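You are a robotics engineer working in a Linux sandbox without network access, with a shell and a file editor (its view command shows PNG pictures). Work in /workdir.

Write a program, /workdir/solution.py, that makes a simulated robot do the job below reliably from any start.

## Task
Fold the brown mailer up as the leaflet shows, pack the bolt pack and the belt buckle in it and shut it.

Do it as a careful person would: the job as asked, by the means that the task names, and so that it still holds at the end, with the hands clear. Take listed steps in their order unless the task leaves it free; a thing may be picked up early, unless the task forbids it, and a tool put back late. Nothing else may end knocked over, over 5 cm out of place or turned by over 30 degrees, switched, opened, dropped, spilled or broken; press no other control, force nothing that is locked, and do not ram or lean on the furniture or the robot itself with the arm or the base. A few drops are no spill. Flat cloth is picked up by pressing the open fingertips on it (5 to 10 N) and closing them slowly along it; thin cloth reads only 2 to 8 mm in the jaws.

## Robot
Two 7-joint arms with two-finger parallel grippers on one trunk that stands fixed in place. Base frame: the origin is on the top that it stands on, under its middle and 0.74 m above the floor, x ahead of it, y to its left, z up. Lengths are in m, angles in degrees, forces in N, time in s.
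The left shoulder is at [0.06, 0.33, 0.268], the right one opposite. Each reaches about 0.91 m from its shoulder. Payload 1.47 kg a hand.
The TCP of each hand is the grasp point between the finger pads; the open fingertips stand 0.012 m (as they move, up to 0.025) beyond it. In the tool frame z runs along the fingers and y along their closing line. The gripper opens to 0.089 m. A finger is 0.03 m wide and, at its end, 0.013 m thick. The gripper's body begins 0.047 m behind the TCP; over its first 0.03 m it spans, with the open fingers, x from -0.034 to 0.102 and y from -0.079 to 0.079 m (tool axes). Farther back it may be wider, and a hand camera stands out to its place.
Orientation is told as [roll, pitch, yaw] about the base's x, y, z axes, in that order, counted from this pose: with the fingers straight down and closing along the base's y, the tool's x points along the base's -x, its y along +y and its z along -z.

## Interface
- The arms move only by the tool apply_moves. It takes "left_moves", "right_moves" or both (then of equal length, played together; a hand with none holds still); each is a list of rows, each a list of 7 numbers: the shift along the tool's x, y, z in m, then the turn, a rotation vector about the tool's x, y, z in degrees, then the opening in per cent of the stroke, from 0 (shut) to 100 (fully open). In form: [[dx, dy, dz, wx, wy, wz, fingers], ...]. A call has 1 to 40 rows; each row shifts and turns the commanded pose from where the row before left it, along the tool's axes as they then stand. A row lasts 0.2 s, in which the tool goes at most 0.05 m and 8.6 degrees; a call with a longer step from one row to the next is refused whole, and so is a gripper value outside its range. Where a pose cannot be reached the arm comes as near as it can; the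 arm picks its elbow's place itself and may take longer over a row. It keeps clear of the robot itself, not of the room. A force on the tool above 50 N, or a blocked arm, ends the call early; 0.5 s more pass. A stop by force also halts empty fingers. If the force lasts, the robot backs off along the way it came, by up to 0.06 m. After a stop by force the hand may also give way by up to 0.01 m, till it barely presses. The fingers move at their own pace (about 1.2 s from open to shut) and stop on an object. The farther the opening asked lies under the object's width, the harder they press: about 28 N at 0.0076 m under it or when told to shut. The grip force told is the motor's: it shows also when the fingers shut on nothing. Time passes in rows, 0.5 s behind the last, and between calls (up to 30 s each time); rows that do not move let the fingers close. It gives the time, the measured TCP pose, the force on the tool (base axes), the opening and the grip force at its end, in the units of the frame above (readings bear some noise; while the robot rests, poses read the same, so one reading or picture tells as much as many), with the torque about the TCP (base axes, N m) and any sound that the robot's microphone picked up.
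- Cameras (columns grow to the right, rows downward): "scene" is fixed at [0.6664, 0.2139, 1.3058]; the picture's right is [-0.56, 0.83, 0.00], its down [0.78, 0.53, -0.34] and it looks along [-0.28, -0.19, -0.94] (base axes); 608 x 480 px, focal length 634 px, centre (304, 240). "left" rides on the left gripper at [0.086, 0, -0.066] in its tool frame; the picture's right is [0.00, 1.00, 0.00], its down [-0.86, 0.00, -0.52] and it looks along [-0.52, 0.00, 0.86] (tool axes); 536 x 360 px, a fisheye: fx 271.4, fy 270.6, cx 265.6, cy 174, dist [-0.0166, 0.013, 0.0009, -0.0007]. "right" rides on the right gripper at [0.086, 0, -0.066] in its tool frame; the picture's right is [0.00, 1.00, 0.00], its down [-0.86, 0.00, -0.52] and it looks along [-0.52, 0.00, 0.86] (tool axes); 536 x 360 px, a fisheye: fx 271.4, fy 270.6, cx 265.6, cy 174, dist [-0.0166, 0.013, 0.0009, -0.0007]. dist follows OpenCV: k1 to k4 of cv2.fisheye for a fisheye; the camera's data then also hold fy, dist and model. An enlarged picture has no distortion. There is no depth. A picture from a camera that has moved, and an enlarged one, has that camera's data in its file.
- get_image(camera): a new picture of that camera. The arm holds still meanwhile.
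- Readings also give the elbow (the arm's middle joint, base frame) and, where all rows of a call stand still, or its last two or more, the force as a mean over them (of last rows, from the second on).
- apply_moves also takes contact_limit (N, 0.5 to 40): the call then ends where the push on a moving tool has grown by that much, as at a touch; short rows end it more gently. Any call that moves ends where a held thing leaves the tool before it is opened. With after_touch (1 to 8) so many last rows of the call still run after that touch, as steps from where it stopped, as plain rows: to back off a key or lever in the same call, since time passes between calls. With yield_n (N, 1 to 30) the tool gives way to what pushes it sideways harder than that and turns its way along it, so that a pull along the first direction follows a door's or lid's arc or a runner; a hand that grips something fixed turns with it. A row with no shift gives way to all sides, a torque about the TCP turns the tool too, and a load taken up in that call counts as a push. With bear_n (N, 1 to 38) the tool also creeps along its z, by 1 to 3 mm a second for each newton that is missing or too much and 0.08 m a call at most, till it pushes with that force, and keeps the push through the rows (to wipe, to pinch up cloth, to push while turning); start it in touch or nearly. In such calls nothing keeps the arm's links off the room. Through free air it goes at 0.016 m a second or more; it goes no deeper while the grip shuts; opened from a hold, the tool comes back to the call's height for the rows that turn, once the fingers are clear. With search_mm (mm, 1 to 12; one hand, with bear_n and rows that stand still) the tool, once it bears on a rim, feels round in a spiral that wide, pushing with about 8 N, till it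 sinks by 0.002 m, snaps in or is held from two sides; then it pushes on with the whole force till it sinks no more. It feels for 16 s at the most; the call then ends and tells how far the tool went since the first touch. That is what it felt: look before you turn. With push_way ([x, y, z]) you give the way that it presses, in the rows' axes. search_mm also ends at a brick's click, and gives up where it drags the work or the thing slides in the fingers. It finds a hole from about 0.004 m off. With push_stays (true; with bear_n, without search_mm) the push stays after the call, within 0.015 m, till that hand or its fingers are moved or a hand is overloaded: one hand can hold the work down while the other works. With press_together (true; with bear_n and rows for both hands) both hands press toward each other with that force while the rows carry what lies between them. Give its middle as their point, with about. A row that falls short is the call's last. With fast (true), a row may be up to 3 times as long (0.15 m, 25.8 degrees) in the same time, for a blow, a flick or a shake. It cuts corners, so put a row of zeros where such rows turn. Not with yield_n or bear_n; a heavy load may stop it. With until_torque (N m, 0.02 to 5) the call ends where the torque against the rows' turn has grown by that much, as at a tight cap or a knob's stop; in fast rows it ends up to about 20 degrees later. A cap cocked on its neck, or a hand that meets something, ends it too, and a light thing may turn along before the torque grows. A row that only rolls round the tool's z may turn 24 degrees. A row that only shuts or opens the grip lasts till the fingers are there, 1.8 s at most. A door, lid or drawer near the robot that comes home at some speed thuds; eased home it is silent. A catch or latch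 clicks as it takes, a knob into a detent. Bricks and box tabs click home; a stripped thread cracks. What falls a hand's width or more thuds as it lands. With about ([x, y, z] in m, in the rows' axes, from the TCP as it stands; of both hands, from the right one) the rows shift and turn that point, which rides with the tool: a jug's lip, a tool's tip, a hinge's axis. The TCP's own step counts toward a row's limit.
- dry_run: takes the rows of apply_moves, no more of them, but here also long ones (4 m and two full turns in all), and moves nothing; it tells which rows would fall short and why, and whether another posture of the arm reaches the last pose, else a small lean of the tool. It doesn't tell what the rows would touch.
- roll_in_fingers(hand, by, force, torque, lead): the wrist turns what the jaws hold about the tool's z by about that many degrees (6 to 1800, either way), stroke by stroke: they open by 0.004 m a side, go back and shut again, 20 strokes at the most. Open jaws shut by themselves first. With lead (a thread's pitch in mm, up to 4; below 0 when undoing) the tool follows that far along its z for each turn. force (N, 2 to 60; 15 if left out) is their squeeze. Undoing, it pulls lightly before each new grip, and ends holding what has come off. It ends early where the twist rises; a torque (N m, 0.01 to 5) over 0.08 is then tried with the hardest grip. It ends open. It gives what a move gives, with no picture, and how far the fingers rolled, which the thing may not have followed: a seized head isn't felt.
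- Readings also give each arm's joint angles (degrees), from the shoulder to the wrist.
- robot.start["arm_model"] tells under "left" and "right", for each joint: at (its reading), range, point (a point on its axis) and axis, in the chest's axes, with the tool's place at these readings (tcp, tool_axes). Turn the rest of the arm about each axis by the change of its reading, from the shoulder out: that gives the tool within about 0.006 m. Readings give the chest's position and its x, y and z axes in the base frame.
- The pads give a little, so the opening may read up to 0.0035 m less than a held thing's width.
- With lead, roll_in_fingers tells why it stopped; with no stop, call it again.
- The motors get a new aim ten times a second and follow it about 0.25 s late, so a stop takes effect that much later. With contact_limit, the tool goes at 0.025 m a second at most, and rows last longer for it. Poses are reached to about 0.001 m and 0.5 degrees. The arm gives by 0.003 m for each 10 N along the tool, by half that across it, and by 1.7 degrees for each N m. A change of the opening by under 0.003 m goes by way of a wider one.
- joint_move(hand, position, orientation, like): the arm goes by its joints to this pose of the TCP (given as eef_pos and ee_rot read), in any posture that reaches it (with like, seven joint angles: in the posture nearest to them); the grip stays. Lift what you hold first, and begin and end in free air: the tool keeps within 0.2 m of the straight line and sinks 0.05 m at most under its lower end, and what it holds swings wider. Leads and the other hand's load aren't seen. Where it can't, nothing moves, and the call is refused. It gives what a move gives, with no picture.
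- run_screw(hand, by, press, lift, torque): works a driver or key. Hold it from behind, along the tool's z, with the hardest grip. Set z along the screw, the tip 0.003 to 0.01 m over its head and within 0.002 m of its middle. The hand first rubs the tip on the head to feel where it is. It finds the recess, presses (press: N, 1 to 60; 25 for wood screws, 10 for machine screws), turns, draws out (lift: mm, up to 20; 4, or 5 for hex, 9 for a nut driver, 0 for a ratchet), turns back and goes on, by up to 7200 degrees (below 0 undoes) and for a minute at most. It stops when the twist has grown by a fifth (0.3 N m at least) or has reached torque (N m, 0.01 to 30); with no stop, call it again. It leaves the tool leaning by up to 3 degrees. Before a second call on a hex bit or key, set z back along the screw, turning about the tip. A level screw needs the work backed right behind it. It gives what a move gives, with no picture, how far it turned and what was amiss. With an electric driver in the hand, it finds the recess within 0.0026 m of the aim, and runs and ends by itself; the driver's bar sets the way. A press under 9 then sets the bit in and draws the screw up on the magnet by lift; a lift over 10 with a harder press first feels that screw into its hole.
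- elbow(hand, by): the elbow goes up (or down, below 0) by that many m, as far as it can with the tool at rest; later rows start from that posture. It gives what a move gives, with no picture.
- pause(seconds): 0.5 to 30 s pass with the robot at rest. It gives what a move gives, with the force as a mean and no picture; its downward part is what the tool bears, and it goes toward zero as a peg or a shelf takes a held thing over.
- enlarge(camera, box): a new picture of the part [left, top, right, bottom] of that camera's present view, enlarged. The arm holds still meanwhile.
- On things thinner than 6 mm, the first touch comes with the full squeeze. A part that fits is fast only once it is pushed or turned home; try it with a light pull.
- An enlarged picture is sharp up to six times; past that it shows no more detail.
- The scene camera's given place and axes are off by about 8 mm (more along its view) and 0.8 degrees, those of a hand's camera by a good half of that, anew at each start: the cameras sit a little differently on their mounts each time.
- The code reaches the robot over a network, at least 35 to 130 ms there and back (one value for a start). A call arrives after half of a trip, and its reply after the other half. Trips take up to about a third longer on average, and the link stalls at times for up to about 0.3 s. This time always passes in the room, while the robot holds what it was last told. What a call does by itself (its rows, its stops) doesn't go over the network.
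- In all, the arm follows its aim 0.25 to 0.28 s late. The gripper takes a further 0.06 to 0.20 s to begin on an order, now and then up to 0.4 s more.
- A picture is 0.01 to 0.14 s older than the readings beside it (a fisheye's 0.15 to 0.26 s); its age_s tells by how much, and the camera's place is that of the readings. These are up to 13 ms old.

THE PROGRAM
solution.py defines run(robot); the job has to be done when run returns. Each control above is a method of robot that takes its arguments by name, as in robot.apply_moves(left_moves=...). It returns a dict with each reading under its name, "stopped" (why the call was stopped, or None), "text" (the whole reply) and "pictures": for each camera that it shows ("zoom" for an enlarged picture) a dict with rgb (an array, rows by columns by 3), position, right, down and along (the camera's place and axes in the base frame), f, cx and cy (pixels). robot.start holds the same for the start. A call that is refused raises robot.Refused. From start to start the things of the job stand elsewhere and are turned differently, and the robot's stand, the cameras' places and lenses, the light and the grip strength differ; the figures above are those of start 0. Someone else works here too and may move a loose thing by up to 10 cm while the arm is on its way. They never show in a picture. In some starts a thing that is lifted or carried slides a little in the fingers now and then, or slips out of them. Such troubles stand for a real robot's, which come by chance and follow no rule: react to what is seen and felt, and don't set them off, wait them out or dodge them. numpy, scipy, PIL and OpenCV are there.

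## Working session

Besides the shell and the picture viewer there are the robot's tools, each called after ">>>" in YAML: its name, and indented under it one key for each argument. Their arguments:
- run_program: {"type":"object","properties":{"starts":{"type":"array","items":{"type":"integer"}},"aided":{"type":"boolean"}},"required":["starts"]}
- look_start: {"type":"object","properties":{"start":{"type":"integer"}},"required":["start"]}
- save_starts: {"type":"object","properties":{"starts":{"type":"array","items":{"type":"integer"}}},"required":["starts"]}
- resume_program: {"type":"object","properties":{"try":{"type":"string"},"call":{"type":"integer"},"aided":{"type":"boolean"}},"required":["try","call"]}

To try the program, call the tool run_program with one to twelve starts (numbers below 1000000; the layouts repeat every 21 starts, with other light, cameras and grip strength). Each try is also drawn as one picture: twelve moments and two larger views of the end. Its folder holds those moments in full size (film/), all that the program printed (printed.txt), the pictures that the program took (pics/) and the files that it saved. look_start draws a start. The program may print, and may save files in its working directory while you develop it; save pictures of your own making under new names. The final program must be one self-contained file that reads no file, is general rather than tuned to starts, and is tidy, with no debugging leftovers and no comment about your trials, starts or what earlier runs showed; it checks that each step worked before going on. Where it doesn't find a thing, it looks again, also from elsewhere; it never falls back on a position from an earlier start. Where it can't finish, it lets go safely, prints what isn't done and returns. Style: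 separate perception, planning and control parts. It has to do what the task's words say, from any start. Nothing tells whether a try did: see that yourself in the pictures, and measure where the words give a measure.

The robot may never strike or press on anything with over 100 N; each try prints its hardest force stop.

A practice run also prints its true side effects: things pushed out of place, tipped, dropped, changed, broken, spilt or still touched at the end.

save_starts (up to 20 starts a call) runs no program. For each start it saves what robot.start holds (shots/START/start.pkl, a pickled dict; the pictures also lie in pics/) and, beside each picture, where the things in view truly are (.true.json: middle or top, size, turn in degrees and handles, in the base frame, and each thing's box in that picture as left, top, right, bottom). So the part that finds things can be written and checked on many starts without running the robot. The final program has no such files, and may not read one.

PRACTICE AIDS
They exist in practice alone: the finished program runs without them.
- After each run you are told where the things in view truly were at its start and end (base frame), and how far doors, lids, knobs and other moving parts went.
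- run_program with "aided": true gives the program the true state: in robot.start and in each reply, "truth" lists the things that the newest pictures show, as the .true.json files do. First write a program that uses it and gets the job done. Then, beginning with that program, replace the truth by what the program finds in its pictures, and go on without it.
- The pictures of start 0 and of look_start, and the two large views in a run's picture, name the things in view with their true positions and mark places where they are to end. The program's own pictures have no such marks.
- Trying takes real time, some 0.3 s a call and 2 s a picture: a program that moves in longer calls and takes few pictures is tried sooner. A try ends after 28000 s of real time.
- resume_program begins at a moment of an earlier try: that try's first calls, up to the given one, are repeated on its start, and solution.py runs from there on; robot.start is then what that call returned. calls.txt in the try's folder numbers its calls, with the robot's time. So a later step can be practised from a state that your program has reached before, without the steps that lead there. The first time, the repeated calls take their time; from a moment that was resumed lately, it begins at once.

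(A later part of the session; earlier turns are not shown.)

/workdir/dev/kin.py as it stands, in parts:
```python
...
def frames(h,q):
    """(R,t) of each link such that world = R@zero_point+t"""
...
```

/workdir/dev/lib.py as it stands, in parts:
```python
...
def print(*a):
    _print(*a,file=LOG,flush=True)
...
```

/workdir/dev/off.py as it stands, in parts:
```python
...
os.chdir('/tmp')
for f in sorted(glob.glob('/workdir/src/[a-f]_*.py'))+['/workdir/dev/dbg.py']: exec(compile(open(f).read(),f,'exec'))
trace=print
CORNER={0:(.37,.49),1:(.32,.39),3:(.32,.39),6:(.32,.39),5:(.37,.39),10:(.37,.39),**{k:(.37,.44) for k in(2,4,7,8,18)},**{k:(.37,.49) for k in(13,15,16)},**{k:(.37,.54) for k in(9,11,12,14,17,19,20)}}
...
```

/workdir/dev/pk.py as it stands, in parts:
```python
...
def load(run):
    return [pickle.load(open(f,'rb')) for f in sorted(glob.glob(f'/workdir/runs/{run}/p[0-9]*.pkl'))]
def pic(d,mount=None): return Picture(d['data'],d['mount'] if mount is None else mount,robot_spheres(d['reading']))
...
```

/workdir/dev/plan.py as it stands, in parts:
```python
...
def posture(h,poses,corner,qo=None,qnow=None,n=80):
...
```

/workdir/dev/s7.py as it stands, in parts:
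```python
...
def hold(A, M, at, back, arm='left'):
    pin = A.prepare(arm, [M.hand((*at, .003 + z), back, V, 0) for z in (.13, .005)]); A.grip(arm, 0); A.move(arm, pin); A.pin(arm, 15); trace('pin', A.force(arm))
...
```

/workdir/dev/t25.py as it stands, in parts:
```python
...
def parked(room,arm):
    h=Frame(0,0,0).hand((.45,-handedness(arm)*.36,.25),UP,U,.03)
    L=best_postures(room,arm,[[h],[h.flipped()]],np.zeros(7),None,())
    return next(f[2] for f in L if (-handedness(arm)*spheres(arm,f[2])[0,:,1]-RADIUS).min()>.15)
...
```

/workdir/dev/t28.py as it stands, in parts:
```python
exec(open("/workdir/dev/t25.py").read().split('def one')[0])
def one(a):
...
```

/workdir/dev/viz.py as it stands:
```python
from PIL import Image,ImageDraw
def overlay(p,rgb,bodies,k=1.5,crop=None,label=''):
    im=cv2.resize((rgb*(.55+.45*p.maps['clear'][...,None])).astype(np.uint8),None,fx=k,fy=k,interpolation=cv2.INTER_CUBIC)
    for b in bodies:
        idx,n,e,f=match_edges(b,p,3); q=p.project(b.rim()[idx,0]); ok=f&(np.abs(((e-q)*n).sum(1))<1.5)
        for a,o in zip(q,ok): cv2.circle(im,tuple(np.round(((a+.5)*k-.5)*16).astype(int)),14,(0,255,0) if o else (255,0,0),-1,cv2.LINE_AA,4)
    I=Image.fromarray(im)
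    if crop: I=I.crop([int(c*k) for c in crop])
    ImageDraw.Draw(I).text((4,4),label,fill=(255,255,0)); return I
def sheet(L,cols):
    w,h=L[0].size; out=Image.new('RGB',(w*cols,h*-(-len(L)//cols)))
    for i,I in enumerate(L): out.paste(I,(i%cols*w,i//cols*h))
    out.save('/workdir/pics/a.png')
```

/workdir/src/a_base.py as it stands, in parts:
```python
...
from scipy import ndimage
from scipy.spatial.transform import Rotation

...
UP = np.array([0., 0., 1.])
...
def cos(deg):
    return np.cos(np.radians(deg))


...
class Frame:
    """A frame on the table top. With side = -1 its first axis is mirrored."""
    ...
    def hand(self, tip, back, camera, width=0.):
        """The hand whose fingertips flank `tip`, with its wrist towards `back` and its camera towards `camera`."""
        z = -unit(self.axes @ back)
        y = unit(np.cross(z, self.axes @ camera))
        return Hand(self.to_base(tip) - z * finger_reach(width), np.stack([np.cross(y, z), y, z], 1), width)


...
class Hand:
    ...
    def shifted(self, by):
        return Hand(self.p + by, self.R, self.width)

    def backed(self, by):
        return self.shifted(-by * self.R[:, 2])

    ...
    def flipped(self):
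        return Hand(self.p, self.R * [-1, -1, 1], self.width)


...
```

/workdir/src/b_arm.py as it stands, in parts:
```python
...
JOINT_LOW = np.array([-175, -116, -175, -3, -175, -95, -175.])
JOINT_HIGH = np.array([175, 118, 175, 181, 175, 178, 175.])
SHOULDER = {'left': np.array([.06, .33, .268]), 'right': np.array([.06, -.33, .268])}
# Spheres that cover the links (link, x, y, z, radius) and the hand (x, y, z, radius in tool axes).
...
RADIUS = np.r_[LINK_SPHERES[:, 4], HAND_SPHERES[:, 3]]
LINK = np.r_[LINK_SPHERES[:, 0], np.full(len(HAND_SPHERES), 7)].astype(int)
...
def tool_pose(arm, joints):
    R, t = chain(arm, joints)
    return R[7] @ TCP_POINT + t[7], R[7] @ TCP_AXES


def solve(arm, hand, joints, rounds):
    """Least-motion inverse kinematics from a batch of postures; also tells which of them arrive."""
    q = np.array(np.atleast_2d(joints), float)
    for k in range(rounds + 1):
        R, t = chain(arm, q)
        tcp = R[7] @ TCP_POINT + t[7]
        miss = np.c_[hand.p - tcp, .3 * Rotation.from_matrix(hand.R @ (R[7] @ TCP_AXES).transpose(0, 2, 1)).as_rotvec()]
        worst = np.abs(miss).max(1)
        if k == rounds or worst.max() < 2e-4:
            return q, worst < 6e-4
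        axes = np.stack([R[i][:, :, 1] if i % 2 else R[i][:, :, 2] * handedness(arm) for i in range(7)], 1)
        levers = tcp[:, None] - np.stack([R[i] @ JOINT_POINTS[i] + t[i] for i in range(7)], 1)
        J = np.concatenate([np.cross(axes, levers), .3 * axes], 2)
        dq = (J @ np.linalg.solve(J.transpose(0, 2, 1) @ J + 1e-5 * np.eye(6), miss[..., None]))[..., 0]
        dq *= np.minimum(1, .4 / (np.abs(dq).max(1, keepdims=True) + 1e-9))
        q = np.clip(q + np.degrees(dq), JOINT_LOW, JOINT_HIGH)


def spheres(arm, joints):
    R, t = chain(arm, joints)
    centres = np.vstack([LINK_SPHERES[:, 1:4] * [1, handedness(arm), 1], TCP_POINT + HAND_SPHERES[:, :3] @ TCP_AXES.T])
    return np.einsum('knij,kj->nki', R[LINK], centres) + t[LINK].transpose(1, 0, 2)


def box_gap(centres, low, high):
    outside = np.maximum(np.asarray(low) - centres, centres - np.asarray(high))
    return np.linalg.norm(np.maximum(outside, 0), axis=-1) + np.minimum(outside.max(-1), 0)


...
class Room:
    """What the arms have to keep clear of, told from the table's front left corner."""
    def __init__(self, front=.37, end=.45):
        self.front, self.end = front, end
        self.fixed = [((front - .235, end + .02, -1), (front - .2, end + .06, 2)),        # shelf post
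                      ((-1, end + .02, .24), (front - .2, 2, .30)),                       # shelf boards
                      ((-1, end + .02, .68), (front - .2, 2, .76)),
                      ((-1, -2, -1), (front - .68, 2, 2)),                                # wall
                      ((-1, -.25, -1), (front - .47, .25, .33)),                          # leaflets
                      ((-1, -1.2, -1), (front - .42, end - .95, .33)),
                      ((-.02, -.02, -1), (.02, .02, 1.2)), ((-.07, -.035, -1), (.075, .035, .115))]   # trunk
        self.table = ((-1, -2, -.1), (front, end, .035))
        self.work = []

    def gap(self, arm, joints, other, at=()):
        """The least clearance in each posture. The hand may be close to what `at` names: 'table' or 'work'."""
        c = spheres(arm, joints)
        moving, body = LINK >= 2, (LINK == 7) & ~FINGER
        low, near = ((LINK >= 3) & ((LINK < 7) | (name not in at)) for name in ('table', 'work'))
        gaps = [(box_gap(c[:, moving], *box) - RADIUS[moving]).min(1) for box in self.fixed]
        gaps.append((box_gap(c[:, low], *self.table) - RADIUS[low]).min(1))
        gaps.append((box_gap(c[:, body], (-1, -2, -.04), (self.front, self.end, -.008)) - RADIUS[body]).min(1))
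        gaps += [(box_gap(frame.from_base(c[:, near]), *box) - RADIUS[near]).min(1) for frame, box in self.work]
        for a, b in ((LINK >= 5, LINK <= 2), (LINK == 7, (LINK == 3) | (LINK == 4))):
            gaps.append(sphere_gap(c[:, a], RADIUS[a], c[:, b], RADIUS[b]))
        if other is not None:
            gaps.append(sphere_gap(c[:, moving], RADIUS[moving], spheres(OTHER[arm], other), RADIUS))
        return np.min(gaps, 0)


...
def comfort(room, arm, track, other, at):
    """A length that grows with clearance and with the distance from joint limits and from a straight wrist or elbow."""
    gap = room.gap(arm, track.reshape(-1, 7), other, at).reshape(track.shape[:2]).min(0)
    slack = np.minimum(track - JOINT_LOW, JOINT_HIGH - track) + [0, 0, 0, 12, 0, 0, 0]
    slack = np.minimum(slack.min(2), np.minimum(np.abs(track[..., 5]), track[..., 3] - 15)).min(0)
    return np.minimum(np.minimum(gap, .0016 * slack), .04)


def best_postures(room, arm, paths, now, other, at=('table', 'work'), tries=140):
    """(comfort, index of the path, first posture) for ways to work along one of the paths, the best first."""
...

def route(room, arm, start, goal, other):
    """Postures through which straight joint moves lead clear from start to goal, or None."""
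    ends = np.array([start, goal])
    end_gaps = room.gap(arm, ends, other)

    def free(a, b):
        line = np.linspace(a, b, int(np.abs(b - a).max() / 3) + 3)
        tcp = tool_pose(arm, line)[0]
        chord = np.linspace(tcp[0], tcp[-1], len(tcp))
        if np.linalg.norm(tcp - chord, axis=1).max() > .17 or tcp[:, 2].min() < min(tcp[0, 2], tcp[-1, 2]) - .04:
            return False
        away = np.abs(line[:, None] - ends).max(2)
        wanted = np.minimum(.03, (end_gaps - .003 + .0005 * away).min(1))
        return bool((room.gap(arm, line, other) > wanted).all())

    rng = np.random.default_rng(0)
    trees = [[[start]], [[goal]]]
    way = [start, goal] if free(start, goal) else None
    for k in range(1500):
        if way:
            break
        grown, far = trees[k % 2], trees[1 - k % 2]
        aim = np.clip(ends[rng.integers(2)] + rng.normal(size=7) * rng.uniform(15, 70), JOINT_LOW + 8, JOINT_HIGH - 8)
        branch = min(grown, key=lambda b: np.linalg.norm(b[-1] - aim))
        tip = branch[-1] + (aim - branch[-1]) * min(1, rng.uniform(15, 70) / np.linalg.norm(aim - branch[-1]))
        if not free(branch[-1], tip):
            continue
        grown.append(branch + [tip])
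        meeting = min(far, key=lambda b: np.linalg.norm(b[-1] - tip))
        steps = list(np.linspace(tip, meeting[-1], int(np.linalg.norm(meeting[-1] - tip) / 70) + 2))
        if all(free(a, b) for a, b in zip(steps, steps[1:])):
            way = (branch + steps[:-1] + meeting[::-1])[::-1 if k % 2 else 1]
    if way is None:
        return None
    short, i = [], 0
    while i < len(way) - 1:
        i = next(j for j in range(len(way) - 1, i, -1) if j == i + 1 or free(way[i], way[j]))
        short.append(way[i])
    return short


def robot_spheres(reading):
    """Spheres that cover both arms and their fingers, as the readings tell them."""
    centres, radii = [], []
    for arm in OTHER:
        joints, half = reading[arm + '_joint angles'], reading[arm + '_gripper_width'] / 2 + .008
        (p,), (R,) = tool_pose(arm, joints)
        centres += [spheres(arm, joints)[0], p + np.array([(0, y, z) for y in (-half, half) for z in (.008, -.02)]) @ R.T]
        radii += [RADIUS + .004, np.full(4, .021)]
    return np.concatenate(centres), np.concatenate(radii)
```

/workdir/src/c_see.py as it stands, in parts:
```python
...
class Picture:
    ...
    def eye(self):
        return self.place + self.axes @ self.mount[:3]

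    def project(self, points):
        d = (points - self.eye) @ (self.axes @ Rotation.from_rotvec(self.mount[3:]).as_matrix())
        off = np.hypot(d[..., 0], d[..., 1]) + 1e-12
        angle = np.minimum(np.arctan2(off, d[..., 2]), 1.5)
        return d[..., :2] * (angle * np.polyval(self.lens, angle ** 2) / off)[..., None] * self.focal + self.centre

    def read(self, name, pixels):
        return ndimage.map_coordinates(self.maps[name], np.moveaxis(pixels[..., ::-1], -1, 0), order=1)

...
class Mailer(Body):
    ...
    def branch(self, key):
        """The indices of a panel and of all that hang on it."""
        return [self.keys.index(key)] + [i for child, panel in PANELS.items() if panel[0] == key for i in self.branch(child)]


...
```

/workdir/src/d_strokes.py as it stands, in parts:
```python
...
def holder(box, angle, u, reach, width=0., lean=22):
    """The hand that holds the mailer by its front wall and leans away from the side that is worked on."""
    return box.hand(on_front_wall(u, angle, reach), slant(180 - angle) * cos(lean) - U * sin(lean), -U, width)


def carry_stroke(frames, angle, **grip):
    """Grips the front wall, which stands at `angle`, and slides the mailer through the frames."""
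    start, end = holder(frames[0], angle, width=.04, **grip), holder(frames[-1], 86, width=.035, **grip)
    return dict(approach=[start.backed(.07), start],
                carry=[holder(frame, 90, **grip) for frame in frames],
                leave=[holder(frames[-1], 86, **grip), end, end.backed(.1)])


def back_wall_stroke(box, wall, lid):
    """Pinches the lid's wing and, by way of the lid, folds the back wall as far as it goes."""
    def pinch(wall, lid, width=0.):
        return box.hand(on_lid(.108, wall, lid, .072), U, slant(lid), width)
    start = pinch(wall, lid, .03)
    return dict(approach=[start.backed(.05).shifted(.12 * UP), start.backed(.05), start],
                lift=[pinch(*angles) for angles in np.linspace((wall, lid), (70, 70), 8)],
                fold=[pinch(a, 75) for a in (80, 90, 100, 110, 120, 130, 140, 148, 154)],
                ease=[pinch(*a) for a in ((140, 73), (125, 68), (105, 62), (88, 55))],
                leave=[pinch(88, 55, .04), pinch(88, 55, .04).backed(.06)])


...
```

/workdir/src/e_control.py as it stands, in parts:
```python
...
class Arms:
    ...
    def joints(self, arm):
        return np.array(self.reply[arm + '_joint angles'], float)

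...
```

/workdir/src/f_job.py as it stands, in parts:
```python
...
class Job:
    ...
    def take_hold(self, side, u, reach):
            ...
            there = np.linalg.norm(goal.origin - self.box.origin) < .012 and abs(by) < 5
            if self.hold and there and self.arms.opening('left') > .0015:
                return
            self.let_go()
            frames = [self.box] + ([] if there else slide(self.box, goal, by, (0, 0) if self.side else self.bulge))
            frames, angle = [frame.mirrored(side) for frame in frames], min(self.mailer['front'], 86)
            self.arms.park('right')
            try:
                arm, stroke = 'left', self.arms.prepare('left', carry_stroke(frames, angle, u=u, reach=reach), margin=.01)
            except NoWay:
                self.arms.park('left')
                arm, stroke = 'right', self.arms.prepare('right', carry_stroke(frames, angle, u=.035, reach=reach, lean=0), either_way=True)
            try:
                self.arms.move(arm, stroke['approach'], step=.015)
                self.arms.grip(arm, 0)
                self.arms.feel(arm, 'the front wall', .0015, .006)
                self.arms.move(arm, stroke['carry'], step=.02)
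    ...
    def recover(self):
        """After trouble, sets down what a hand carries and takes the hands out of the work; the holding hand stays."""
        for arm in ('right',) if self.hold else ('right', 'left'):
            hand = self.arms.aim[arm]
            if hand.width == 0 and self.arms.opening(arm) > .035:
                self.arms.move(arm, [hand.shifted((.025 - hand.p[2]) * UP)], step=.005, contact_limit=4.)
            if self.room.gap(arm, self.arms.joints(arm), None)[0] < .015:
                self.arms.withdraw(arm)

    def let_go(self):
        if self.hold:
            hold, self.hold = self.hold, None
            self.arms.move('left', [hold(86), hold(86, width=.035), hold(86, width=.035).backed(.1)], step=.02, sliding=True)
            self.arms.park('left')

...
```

```bash
cd /workdir; cat > dev/t29.py <<'E'
exec(open("/workdir/dev/t25.py").read().split('def one')[0]); import time,inspect
room=Room(.32,.39); b=Frame(.26,-.07,-60); o=parked(room,'right'); q=np.array([-29,67,114,156,-82,74,-106.]); g=np.array([-64,-28,50,125,22,75,-24.])
src=open('/workdir/src/b_arm.py').read(); src=src[src.index('def route'):src.index('def robot_spheres')]
for work in([],[(b,((-.145,-.07,-1),(.145,.07,.07)))]):
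  room.work=work
  print(room.gap('left',np.linspace(q,g,12),o))
  for m in('.03','.02','.012'):
    exec(src.replace('np.minimum(.03','np.minimum('+m)); t=time.time(); w=route(room,'left',q,g,o); print(m,time.time()-t,None if w is None else np.round(w))
E
export OMP_NUM_THREADS=1 OPENBLAS_NUM_THREADS=1; time timeout 560 python3 dev/t29.py 60
```

```text
[ 0.032   0.0176  0.001  -0.0157 -0.0241 -0.0219 -0.0029 -0.007  -0.0298 -0.0016  0.0266  0.0624]
.03 1.6053507328033447 [[  6.  30.  78.  88.  13. 110. -34.]
 [-22. -14.  68. 111.  21. 108. -31.]
 [-64. -28.  50. 125.  22.  75. -24.]]
.02 0.6681118011474609 [[-19.  48.  71. 118. -11.  68. -22.]
 [ -9.  35.  66. 101.  -8.  83. -27.]
 [-20. -15.  64. 114. 103.  75.  57.]
 [-64. -28.  50. 125.  22.  75. -24.]]
.012 0.33785152435302734 [[ -18.   33.   98.  130.  -43.   65.  -72.]
 [ -18.   19.   99.  131.  -31.   63.  -64.]
 [ -63.  -28.   81.  114.  -48.   26. -113.]
 [ -64.  -28.   50.  125.   22.   75.  -24.]]
[ 0.032   0.0132 -0.0129 -0.0157 -0.0241 -0.0219 -0.0029 -0.007  -0.0298 -0.0016  0.0266  0.0624]
.03 2.747774362564087 [[-14.  50.  85. 109.   9. 101. -55.]
 [  2.  26.  14. 113.   5. 111. -14.]
 [  3. -12.  72. 117. -12.  92.  22.]
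 [-64. -28.  50. 125.  22.  75. -24.]]
.02 1.4074749946594238 [[-16.  43. 110. 100.  -8. 114. -64.]
 [ -4.  22.  44. 125. -15. 100. -21.]
 [-13. -34.  82. 138.   9.  61. -33.]
 [-64. -28.  50. 125.  22.  75. -24.]]
.012 0.3966827392578125 [[ -18.   33.   98.  130.  -43.   65.  -72.]
 [ -18.   19.   99.  131.  -31.   63.  -64.]
 [ -63.  -28.   81.  114.  -48.   26. -113.]
 [ -64.  -28.   50.  125.   22.   75.  -24.]]
real	0m8.068s
user	0m7.828s
sys	0m0.155s
```

```bash
cd /workdir; python3 - <<'E'
s=open('src/b_arm.py').read()
old=s[s.index("def route("):s.index("def robot_spheres")]
new='''def route(room, arm, start, goal, other):
    """Postures through which straight joint moves lead clear from start to goal, or None. Grows a tree from each end."""
    ends = np.array([start, goal])
    end_gaps = room.gap(arm, ends, other)

    def free(a, b):
        lines = np.linspace(np.atleast_2d(a), np.atleast_2d(b), int(np.abs(b - a).max() / 3) + 3)
        postures = lines.reshape(-1, 7)
        tcp = tool_pose(arm, postures)[0].reshape(len(lines), -1, 3)
        direct = np.linalg.norm(tcp - np.linspace(tcp[0], tcp[-1], len(tcp)), axis=2) < .17
        high = tcp[..., 2] > np.minimum(tcp[0, :, 2], tcp[-1, :, 2]) - .04
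        wanted = np.minimum(.027, (end_gaps - .003 + .0004 * cdist(postures, ends, 'chebyshev')).min(1))
        return (direct & high & (room.gap(arm, postures, other) > wanted).reshape(len(lines), -1)).all(0)

    rng = np.random.default_rng(0)
    branches = [[[start]], [[goal]]]
    way = [start, goal] if free(start, goal)[0] else None
    for k in range(300):
        if way:
            break
        grown, far = branches[k % 2], branches[1 - k % 2]
        tips, far_tips = (np.array([branch[-1] for branch in tree]) for tree in (grown, far))
        aims = np.r_[rng.choice(tips, 15), rng.choice(far_tips, 15)] + rng.normal(size=(30, 7)) * rng.uniform(5, 70, (30, 1))
        aims = np.clip(aims, JOINT_LOW + 8, JOINT_HIGH - 8)
        nearest = cdist(aims, tips).argmin(1)
        steps = aims - tips[nearest]
        new = tips[nearest] + steps * np.minimum(1, rng.uniform(8, 24, (30, 1)) / np.abs(steps).max(1, keepdims=True))
        good = free(tips[nearest], new)
        grown += [grown[i] + [tip] for i, tip in zip(nearest[good], new[good])]
        if good.any():
            apart = cdist(new[good], far_tips)
            i, j = np.unravel_index(apart.argmin(), apart.shape)
            link = np.linspace(new[good][i], far_tips[j], int(apart.min() / 50) + 2)
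            if free(link[:-1], link[1:]).all():
                way = (grown[i - len(apart)] + list(link[1:-1]) + far[j][::-1])[::-1 if k % 2 else 1]
    if way is None:
        return None
    short, i = [], 0
    while i < len(way) - 1:
        i = next(j for j in range(len(way) - 1, i, -1) if j == i + 1 or free(way[i], way[j])[0])
        short.append(way[i])
    return short


'''
s=s.replace(old,new)
open('src/b_arm.py','w').write(s)
s=open('src/a_base.py').read()
s=s.replace("from scipy.spatial.transform","from scipy.spatial.distance import cdist\nfrom scipy.spatial.transform")
open('src/a_base.py','w').write(s)
s=open('src/d_strokes.py').read()
old=s[s.index("def carry_stroke"):s.index("def back_wall_stroke")]
new='''def carry_stroke(frames, angle, **grip):
    """Grips the front wall, which stands at about `angle`, and slides the mailer through the frames."""
    start = holder(frames[0], 86, width=.05, **grip).shifted(frames[0].axes @ (0, -.04 * cos(angle), 0))
    end = holder(frames[-1], 86, width=.04, **grip)
    return dict(approach=[start.backed(.07), start],
                carry=[holder(frame, 90, **grip) for frame in frames],
                leave=[holder(frames[-1], 86, **grip), end, end.backed(.08)])


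'''
s=s.replace(old,new)
open('src/d_strokes.py','w').write(s)
s=open('src/f_job.py').read()
s=s.replace("carry_stroke(frames, angle, u=u, reach=reach), margin=.01)","carry_stroke(frames, angle, u=u, reach=reach), margin=.005 if there else .012)")
s=s.replace("hold(86, width=.035), hold(86, width=.035).backed(.1)]","hold(86, width=.04), hold(86, width=.04).backed(.08)]")
open('src/f_job.py','w').write(s)
E
cat > dev/t29.py <<'E'
exec(open("/workdir/dev/t25.py").read().split('def one')[0]); import time,inspect
room=Room(.32,.39); b=Frame(.26,-.07,-60); o=parked(room,'right'); q=np.array([-29,67,114,156,-82,74,-106.]); g=np.array([-64,-28,50,125,22,75,-24.])
room.work=[(b,((-.145,-.07,-1),(.145,.07,.07)))]
for k in range(5):
    t=time.time(); w=route(room,'left',q+k*.01,g,o); print(time.time()-t,None if w is None else len(w))
for s in(12,16,20,33,35,37,17,38):
    r=start(s); room=Room(*CORNER[s%21]); q=np.array(r['left_joint angles']); o=parked(room,'right'); t=time.time(); w=route(room,'left',q,parked(room,'left'),o); print(s,q,room.gap('left',q,o),'%.1f'%(time.time()-t),None if w is None else np.round(w))
E
export OMP_NUM_THREADS=1 OPENBLAS_NUM_THREADS=1; time timeout 560 python3 dev/t29.py 60
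```

```text
0.629096269607544 4
0.6153316497802734 4
0.5807108879089355 4
0.48784518241882324 4
0.4195871353149414 4
12 [ 47.2 -28.4 -95.4  89.6 -28.2  87.7 132.2] [0.0095] 7.5 None
16 [-39.6 -17.8 -29.  117.4  -8.7  78.4 114.4] [-0.0022] 5.8 [[-49.  -7. -39. 103. -27. 100. 103.]
 [-58. -47. -24. 144. -41. 150.  82.]
 [-63. -71.   9. 121. -16. 140.  98.]
 [-46. -21.  29.  82.  25.  70.  60.]
 [ -2. -17.  -2. 126.  -1.  70.  -4.]]
20 [-73.1 -14.   -7.  105.   -1.7  88.9 100.1] [-0.0083] 0.9 [[-85. -33. -31. 118.  15. 118.  69.]
 [-74. -62.   6. 138.  10. 145.  83.]
 [ -2. -17.  -2. 126.  -1.  70.  -4.]]
33 [-135.2   40.5   91.9   96.6  -40.6   86.2  140.5] [0.0331] 6.9 None
35 [-34.9 -19.5 -36.8 111.2 -11.6  84.8 110.9] [0.0084] 1.8 [[-81. -53. -56. 134.  32. 112. 119.]
 [-84. -60. -24. 100.  52. 112.  89.]
 [-57. -53.  -5.  87.  35.  97. 129.]
 [ -2. -17.  -2. 126.  -1.  70.  -4.]]
37 [ -6.6  39.3 -92.4  93.6  39.3  88.7  79.3] [0.0001] 0.2 [[  9.  28. -49. 106.  26.  78.  56.]
 [ 14. -18.  -6.  98.  16.  87.  25.]
 [ -2. -17.  -2. 126.  -1.  70.  -4.]]
17 [  1.3  33.2 -89.1  86.2  33.3  92.7  94.1] [0.0389] 0.1 [[  5.  10. -47. 105.  12.  81.  44.]
 [ -2. -17.  -2. 126.  -1.  70.  -4.]]
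38 [-128.2   56.4  101.1   96.7  -55.2   95.4  153.7] [0.0211] 6.0 None
real	0m33.128s
user	0m28.968s
sys	0m4.081s
```

```bash
cd /workdir; cat > dev/t30.py <<'E'
exec(open("/workdir/dev/pk.py").read())
L=[]
for s in(12,35):
    D=load('039_start%d'%s); L.append(Image.fromarray(D[4]['data']['rgb']).resize((804,540),Image.BICUBIC))
for s in(12,33):
    r=start(s); L.append(Image.fromarray(r['pictures']['left']['rgb']).resize((804,540),Image.BICUBIC))
sheet(L,2)
for s in(12,16,17,20,33,35,37,38):
    r=start(s); print(s,CORNER[s%21],r['left_eef_pos'],r['left_elbow'],r['left_ft_force'])
E
python3 dev/t30.py
```

```text
12 (0.37, 0.54) [0.2567, 0.8073, 0.3314] [0.0, 0.4699, 0.5248] [0.4, -0.2, 0.0]
16 (0.37, 0.49) [0.1741, 0.714, 0.3205] [0.0091, 0.3197, 0.5586] [0.5, -0.5, -0.6]
17 (0.37, 0.54) [0.295, 0.7896, 0.3468] [0.2223, 0.3809, 0.5163] [0.1, -0.1, -0.5]
20 (0.37, 0.54) [0.1195, 0.7261, 0.3892] [0.0495, 0.3145, 0.5653] [0.3, 0.6, 0.2]
33 (0.37, 0.54) [0.2566, 0.8073, 0.2816] [-0.0374, 0.4994, 0.4946] [-1.0, 0.4, 0.3]
35 (0.37, 0.54) [0.131, 0.7244, 0.3558] [-0.0039, 0.3252, 0.5604] [0.2, 0.2, -0.2]
37 (0.37, 0.49) [0.2069, 0.8248, 0.3015] [0.2373, 0.4045, 0.495] [0.1, 0.9, 0.4]
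38 (0.37, 0.54) [0.2947, 0.7899, 0.2684] [-0.0522, 0.5487, 0.4393] [0.1, 0.8, -0.1]
```

View /workdir/pics/a.png

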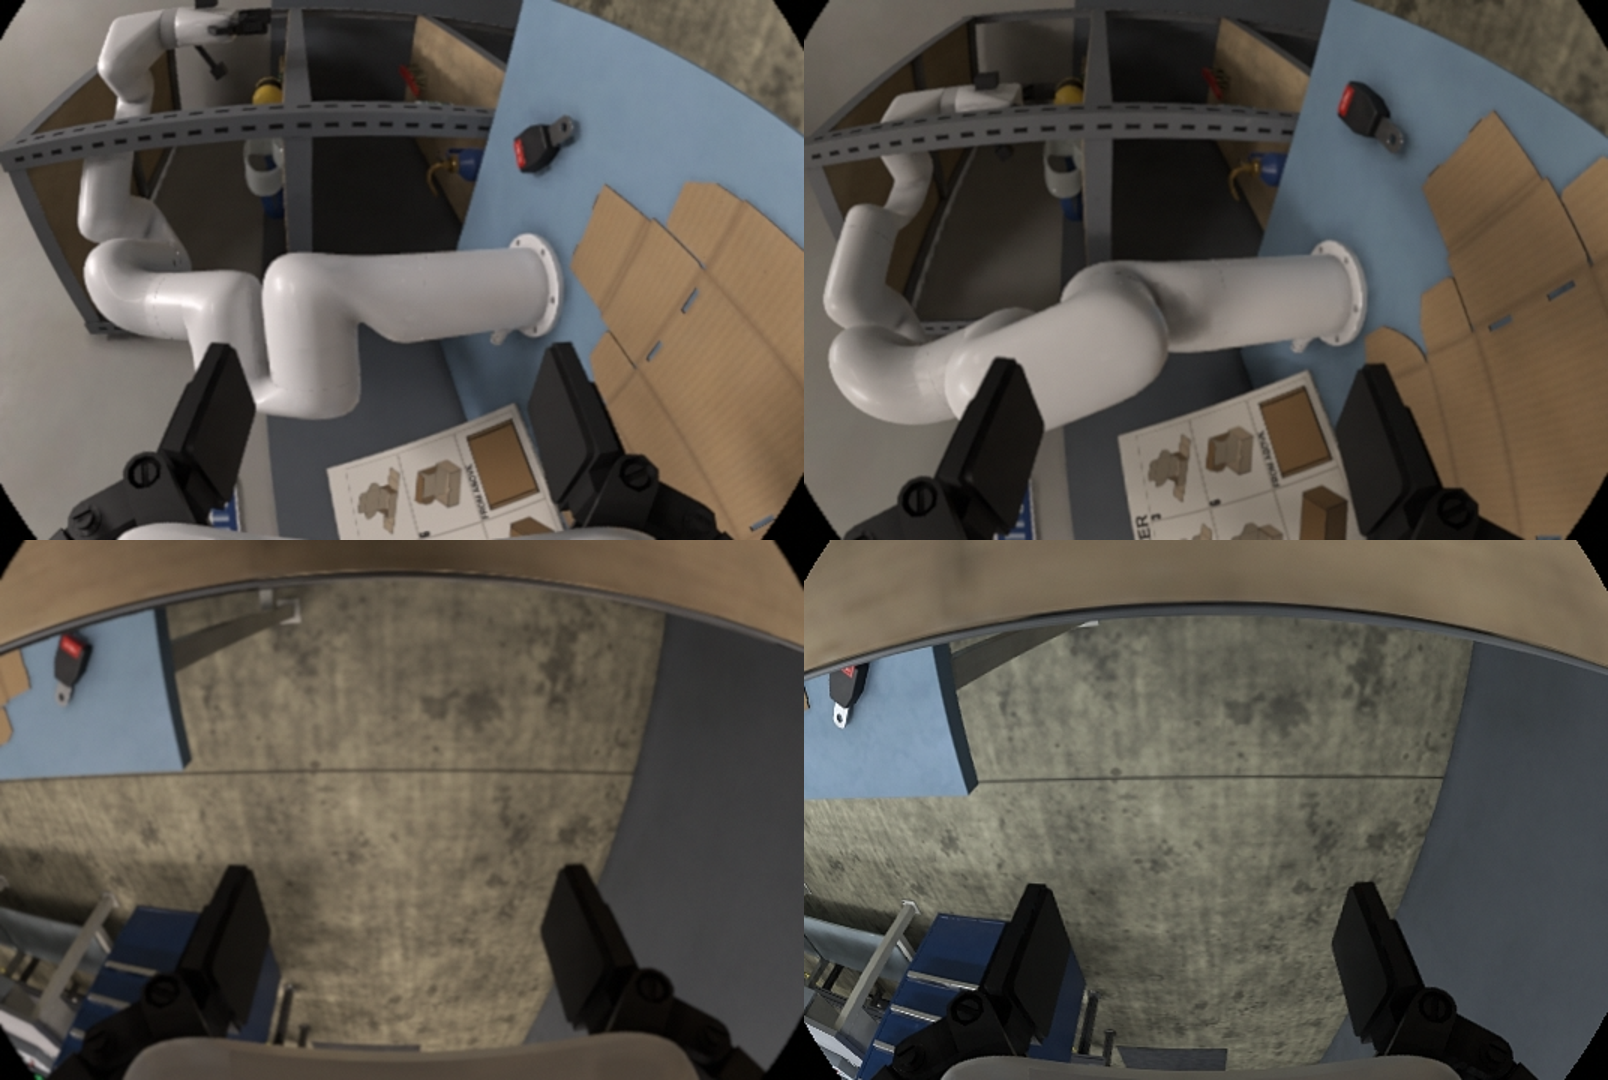

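```bash
cd /workdir; cat > dev/t30.py <<'E'
exec(open("/workdir/dev/pk.py").read())
L=[]
for s in(1,5,12,13):
    D=load('039_start%d'%s); d=D[4]; p=pic(d); xe,ye=CORNER[s]
    # pinhole re-rendering, upright, onto the plane of the shelf's end (y=ye+.02)
    X,Z=np.meshgrid(np.linspace(xe+.1,xe-.8,600),np.linspace(.85,0,566)); q=p.project(np.dstack([X,0*X+ye+.02,Z])).astype(np.float32)
    im=cv2.remap(d['data']['rgb'],q[...,0],q[...,1],cv2.INTER_CUBIC); im=(255*(im/255.)**.6).astype(np.uint8); I=Image.fromarray(im); dr=ImageDraw.Draw(I)
    for z in np.arange(0,.85,.1): dr.text((0,(.85-z)/.85*566-5),'-%.1f'%z,fill='red')
    for x in np.arange(0,.8,.1): dr.text(((.1+x)/.9*600,555),'|%.1f'%x,fill='red')
    dr.text((200,3),'%d %s'%(s,p.eye.round(2)),fill='red'); L.append(I)
sheet(L,2)
E
python3 dev/t30.py
```

```text
(no output)
```

View /workdir/pics/a.png

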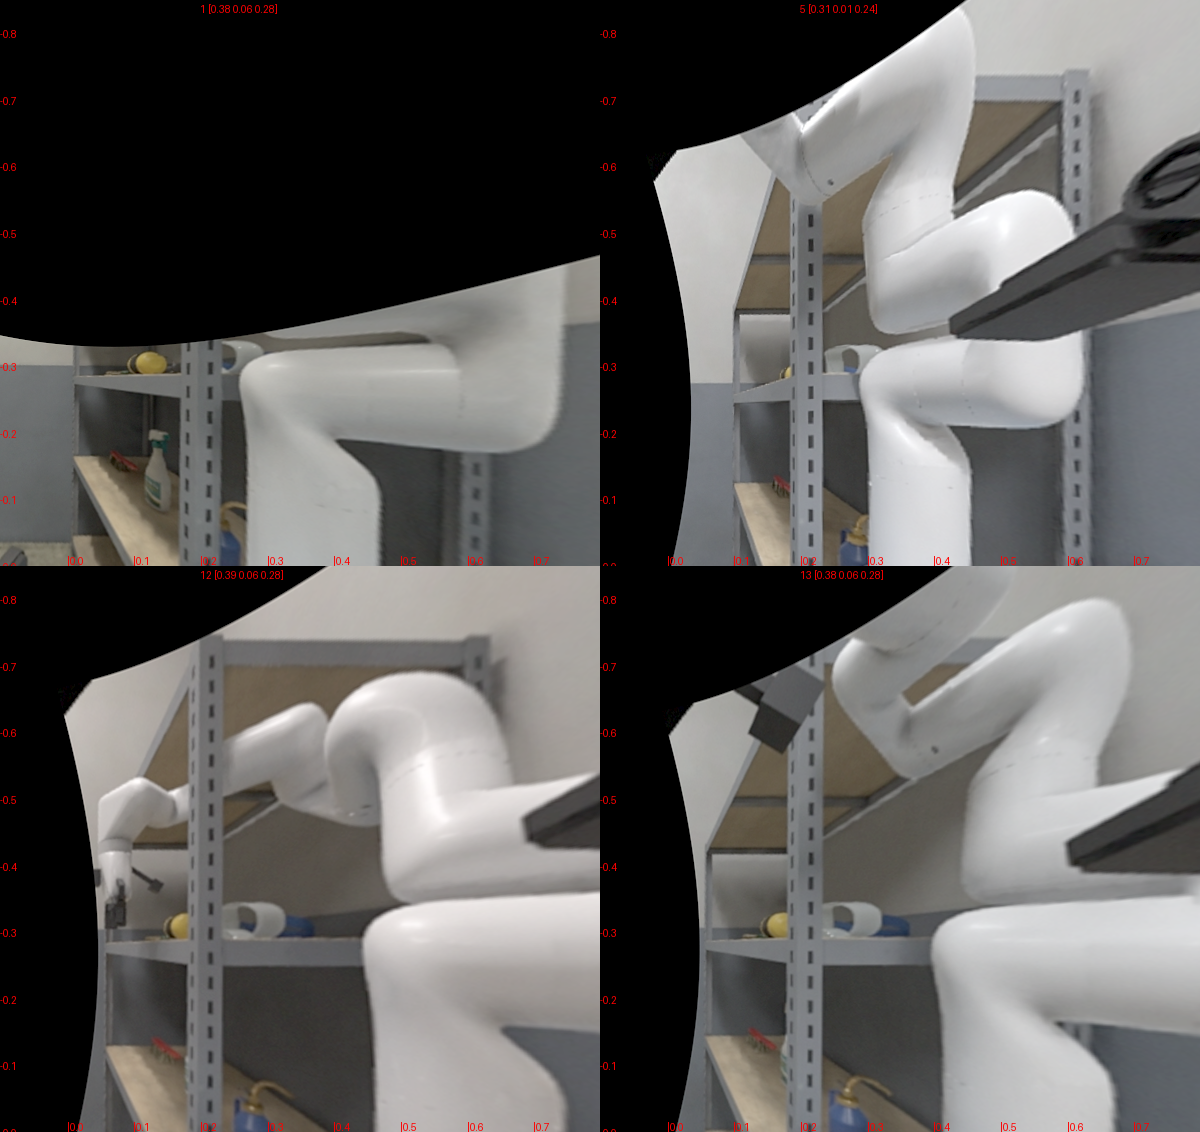

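```bash
cd /workdir; python3 - <<'E'
s=open('src/b_arm.py').read()
old=s[s.index("        self.fixed = ["):s.index("                      ((-1, -2, -1), (front - .68")]
new='''        self.fixed = [((front - .235, end + .02, -1), (front - .2, end + .06, 2)),        # shelf posts
                      ((-1, end + .02, -1), (front - .585, end + .06, 2)),
                      ((-1, end + .02, .24), (front - .2, 2, .295)),                      # shelf boards and their load
                      ((-1, end + .04, -1), (front - .255, 2, .365)),
                      ((-1, end + .02, .695), (front - .2, 2, .76)),
'''
s=s.replace(old,new)
old=s[s.index("        aims = np.r_[rng"):s.index("        steps = aims")]
new='''        aims = np.r_[rng.choice(tips, 20), rng.choice(far_tips, 10)] + rng.normal(size=(30, 7)) * rng.uniform(5, 100, (30, 1))
        aims = np.clip(aims, JOINT_LOW + 8, JOINT_HIGH - 8)
        nearest = cdist(aims * LEVERAGE, tips * LEVERAGE).argmin(1)
'''
s=s.replace(old,new)
s=s.replace("SHOULDER = {","LEVERAGE = np.array([1, 1, 1, 1, .5, .7, .3])\nSHOULDER = {")
s=s.replace("apart = cdist(new[good], far_tips)","apart = cdist(new[good] * LEVERAGE, far_tips * LEVERAGE)").replace("int(apart.min() / 50) + 2","int(apart.min() / 30) + 2")
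s=s.replace("for k in range(300):\n        if way","for k in range(600):\n        if way")
open('src/b_arm.py','w').write(s)
E
cat > dev/t29.py <<'E'
exec(open("/workdir/dev/t25.py").read().split('def one')[0]); import time,inspect
def one(s):
    r=start(s); room=Room(*CORNER[s%21]); q=np.array(r['left_joint angles']); o=parked(room,'right'); out=''
    h=Frame(0,0,0).hand((.45,.36,.25),UP,U,.03); L=[f[2] for f in best_postures(room,'left',[[h],[h.flipped()]],q,o,())]
    for g in L[:3]:
        t=time.time(); w=route(room,'left',q,g,o); out+='%.1f %s; '%(time.time()-t,None if w is None else len(w))
    C=spheres('left',q)[0]
    return ' '.join(map(str,(s,q,room.gap('left',q,o),[(i,int((box_gap(C,*b)-RADIUS).argmin())) for i,b in enumerate(room.fixed) if (box_gap(C,*b)-RADIUS)[LINK>=2].min()<.03],out,np.round(L[0]))))
for o in Pool(2).imap(one,(12,16,20,33,35,37,17,38)): print(o,flush=True)
E
export OMP_NUM_THREADS=1 OPENBLAS_NUM_THREADS=1; time timeout 560 python3 dev/t29.py 60
```

```text
12 [ 47.2 -28.4 -95.4  89.6 -28.2  87.7 132.2] [0.0095] [(0, 19)] 9.9 7; 7.4 6; 7.1 6;  [  79.   68. -121.  121.   54.  102.  128.]
16 [-39.6 -17.8 -29.  117.4  -8.7  78.4 114.4] [0.0026] [(0, 19), (2, 40), (3, 36)] 5.2 7; 4.2 5; 6.2 8;  [-82. -42.  59. 124.  36.  83. 144.]
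20 [-73.1 -14.   -7.  105.   -1.7  88.9 100.1] [0.0013] [(0, 24), (3, 40), (4, 26)] 0.8 3; 4.6 5; 0.7 4;  [-82. -42.  59. 124.  36.  83. 144.]
33 [-135.2   40.5   91.9   96.6  -40.6   86.2  140.5] [0.0306] [] 3.5 9; 2.7 6; 8.0 6;  [-82. -42.  59. 124.  36.  83. 144.]
35 [-34.9 -19.5 -36.8 111.2 -11.6  84.8 110.9] [-0.0015] [(0, 24), (3, 40)] 3.7 4; 2.3 6; 6.2 7;  [-82. -42.  59. 124.  36.  83. 144.]
37 [ -6.6  39.3 -92.4  93.6  39.3  88.7  79.3] [-0.0105] [(0, 16), (2, 40), (3, 36)] 0.0 1; 0.0 1; 0.1 2;  [  73.   76. -124.  120.   60.  110.  123.]
17 [  1.3  33.2 -89.1  86.2  33.3  92.7  94.1] [0.0389] [] 0.0 1; 0.0 1; 0.0 1;  [  79.   68. -121.  121.   54.  102.  128.]
38 [-128.2   56.4  101.1   96.7  -55.2   95.4  153.7] [-0.0439] [(2, 14), (3, 14)] 3.0 5; 2.1 4; 1.3 6;  [-82. -42.  59. 124.  36.  83. 144.]
real	0m43.820s
user	1m10.624s
sys	0m9.384s
```

```bash
cd /workdir; python3 - <<'E'
s=open('src/b_arm.py').read()
s=s.replace('''    def gap(self, arm, joints, other, at=()):
        """The least clearance in each posture. The hand may be close to what `at` names: 'table' or 'work'."""''','''    def gaps(self, arm, joints, other, at=()):
        """The clearance to each obstacle in each posture. The hand may be close to what `at` names: 'table' or 'work'."""''')
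s=s.replace("        return np.min(gaps, 0)\n","        return np.array(gaps)\n")
s=s.replace("gap = room.gap(arm, track.reshape(-1, 7), other, at).reshape(track.shape[:2]).min(0)","gap = room.gaps(arm, track.reshape(-1, 7), other, at).reshape(-1, *track.shape[:2]).min((0, 1))")
s=s.replace("end_gaps = room.gap(arm, ends, other)","end_gaps = room.gaps(arm, ends, other)[:, None]")
s=s.replace('''        wanted = np.minimum(.027, (end_gaps - .003 + .0004 * cdist(postures, ends, 'chebyshev')).min(1))
        return (direct & high & (room.gap(arm, postures, other) > wanted).reshape(len(lines), -1)).all(0)''','''        wanted = np.minimum(.027, (end_gaps - .002 + .0004 * cdist(postures, ends, 'chebyshev')).min(2))
        return (direct & high & (room.gaps(arm, postures, other) > wanted).all(0).reshape(len(lines), -1)).all(0)''')
open('src/b_arm.py','w').write(s)
s=open('src/f_job.py').read()
s=s.replace("self.room.gap(arm, self.arms.joints(arm), None)[0] < .015","self.room.gaps(arm, self.arms.joints(arm), None).min() < .015")
open('src/f_job.py','w').write(s)
s=open('dev/dbg.py').read()
s+="Room.gap = lambda *a, **k: Room.gaps(*a, **k).min(0)\n"
open('dev/dbg.py','w').write(s)
E
export OMP_NUM_THREADS=1 OPENBLAS_NUM_THREADS=1; time timeout 560 python3 dev/t29.py 60;  time timeout 400 python3 dev/t19.py "[1,5,3,6,10,4]"
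```

```text
12 [ 47.2 -28.4 -95.4  89.6 -28.2  87.7 132.2] [0.0095] [(0, 19)] 5.9 8; 5.8 8; 13.6 5;  [  79.   68. -121.  121.   54.  102.  128.]
16 [-39.6 -17.8 -29.  117.4  -8.7  78.4 114.4] [0.0026] [(0, 19), (2, 40), (3, 36)] 2.1 6; 5.1 5; 1.7 5;  [-82. -42.  59. 124.  36.  83. 144.]
20 [-73.1 -14.   -7.  105.   -1.7  88.9 100.1] [0.0013] [(0, 24), (3, 40), (4, 26)] 9.8 7; 1.0 5; 1.7 5;  [-82. -42.  59. 124.  36.  83. 144.]
33 [-135.2   40.5   91.9   96.6  -40.6   86.2  140.5] [0.0306] [] 4.2 9; 3.4 6; 7.0 6;  [-82. -42.  59. 124.  36.  83. 144.]
35 [-34.9 -19.5 -36.8 111.2 -11.6  84.8 110.9] [-0.0015] [(0, 24), (3, 40)] 2.2 7; 7.6 7; 7.6 7;  [-82. -42.  59. 124.  36.  83. 144.]
37 [ -6.6  39.3 -92.4  93.6  39.3  88.7  79.3] [-0.0105] [(0, 16), (2, 40), (3, 36)] 0.0 1; 0.0 1; 0.1 3;  [  73.   76. -124.  120.   60.  110.  123.]
17 [  1.3  33.2 -89.1  86.2  33.3  92.7  94.1] [0.0389] [] 0.0 1; 0.0 1; 0.0 1;  [  79.   68. -121.  121.   54.  102.  128.]
38 [-128.2   56.4  101.1   96.7  -55.2   95.4  153.7] [-0.0439] [(2, 14), (3, 14)] 4.6 7; 3.8 8; 2.3 6;  [-82. -42.  59. 124.  36.  83. 144.]
1 t=207 cpu=13 gap=0.021 -picturr0 -picturr0 -picturr0 -picturr0 shift 0 (0.06, -0.02) -turn_rr0   why -0.004 [  99.  -54.  -59.  154.  -48.   70. -134.] [100. -27. -28. 153. -16.  53.  28.] J6min 31 J4 153-174 lim 7 fix9=-0.004@15/23:s4
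Trouble in turning the mailer round: the right arm finds no way to its work
-turn_rr0   why -0.004 [  99.  -54.  -59.  154.  -48.   70. -134.] [100. -27. -28. 153. -16.  53.  28.] J6min 31 J4 153-174 lim 7 fix9=-0.004@15/23:s4
Trouble in turning the mailer round: the right arm finds no way to its work
-turn_rr0   why -0.004 [  99.  -54.  -59.  154.  -48.   70. -134.] [100. -27. -28. 153. -16.  53.  28.] J6min 31 J4 153-174 lim 7 fix9=-0.004@15/23:s4
Trouble in turning the mailer rou
5 t=538 cpu=21 gap=0.013 -picturr0 -picturr0 -picturr0 -picturr0 -take_hl0   why 0.007 [ 39.  44.  43.  82. -40.  86. -32.] [  50.  -20.   25.  163.   -3.   15. -163.] J6min 6 J4 82-163 lim 12 fix0=0.007@21/22:s-15
shift 0 (0.06, -0.05) PICK r 0 -pickl0 pick:r=13 PICK r 0 The mailer is folded, packed and shut.
3 t=205 cpu=9 gap=0.021 shift 0 (0.06, -0.02) -turn_rr0   why -0.004 [  99.  -54.  -59.  154.  -48.   70. -134.] [100. -27. -28. 153. -16.  53.  28.] J6min 31 J4 153-174 lim 7 fix9=-0.004@15/23:s4
Trouble in turning the mailer round: the right arm finds no way to its work
-turn_rr0   why -0.004 [  99.  -54.  -59.  154.  -48.   70. -134.] [100. -27. -28. 153. -16.  53.  28.] J6min 31 J4 153-174 lim 7 fix9=-0.004@15/23:s4
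Trouble in turning the mailer round: the right arm finds no way to its work
-turn_rr0   why -0.004 [  99.  -54.  -59.  154.  -48.   70. -134.] [100. -27. -28. 153. -16.  53.  28.] J6min 31 J4 153-174 lim 7 fix9=-0.004@15/23:s4
Trouble in turning the mailer round: the right arm finds no way to its wo
6 t=207 cpu=11 gap=0.021 -picturr0 -picturr0 -picturr0 -picturr0 -picturr0 shift 0 (0.06, -0.02) -turn_rr0   why -0.004 [  99.  -54.  -59.  154.  -48.   70. -134.] [100. -27. -28. 153. -16.  53.  28.] J6min 31 J4 153-174 lim 7 fix9=-0.004@15/23:s4
Trouble in turning the mailer round: the right arm finds no way to its work
-turn_rr0   why -0.004 [  99.  -54.  -59.  154.  -48.   70. -134.] [100. -27. -28. 153. -16.  53.  28.] J6min 31 J4 153-174 lim 7 fix9=-0.004@15/23:s4
Trouble in turning the mailer round: the right arm finds no way to its work
-turn_rr0   why -0.004 [  99.  -54.  -59.  154.  -48.   70. -134.] [100. -27. -28. 153. -16.  53.  28.] J6min 31 J4 153-174 lim 7 fix9=-0.004@15/23:s4
Trouble in turning the 
10 t=572 cpu=23 gap=0.014 -take_hl0   why 0.007 [ 41.  48.  42.  75. -39.  90. -28.] [  50.  -20.   25.  163.   -3.   15. -163.] J6min 6 J4 75-163 lim 12 fix0=0.007@21/22:s-15
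shift 0 (0.06, -0.02) PICK r 0 -pickl0 -pickr0 -pickl0 -pickl0 -pickl0 -pickl0 -pickl0 -pickl0 PICK l -25 -lay_dol0 PICK l 0 The mailer is folded, packed and shut.
4 t=529 cpu=17 gap=0.016 -picturr0 -picturr0 -picturr0 -picturr0 -picturr0 -picturr0 -picturr0 -picturr0 shift 0 (0.06, -0.02) -pickr0 PICK r 0 PICK l 0 The mailer is folded, packed and shut.
real	0m48.222s
user	1m20.182s
sys	0m10.324s

real	0m49.641s
user	1m29.254s
sys	0m4.645s
```

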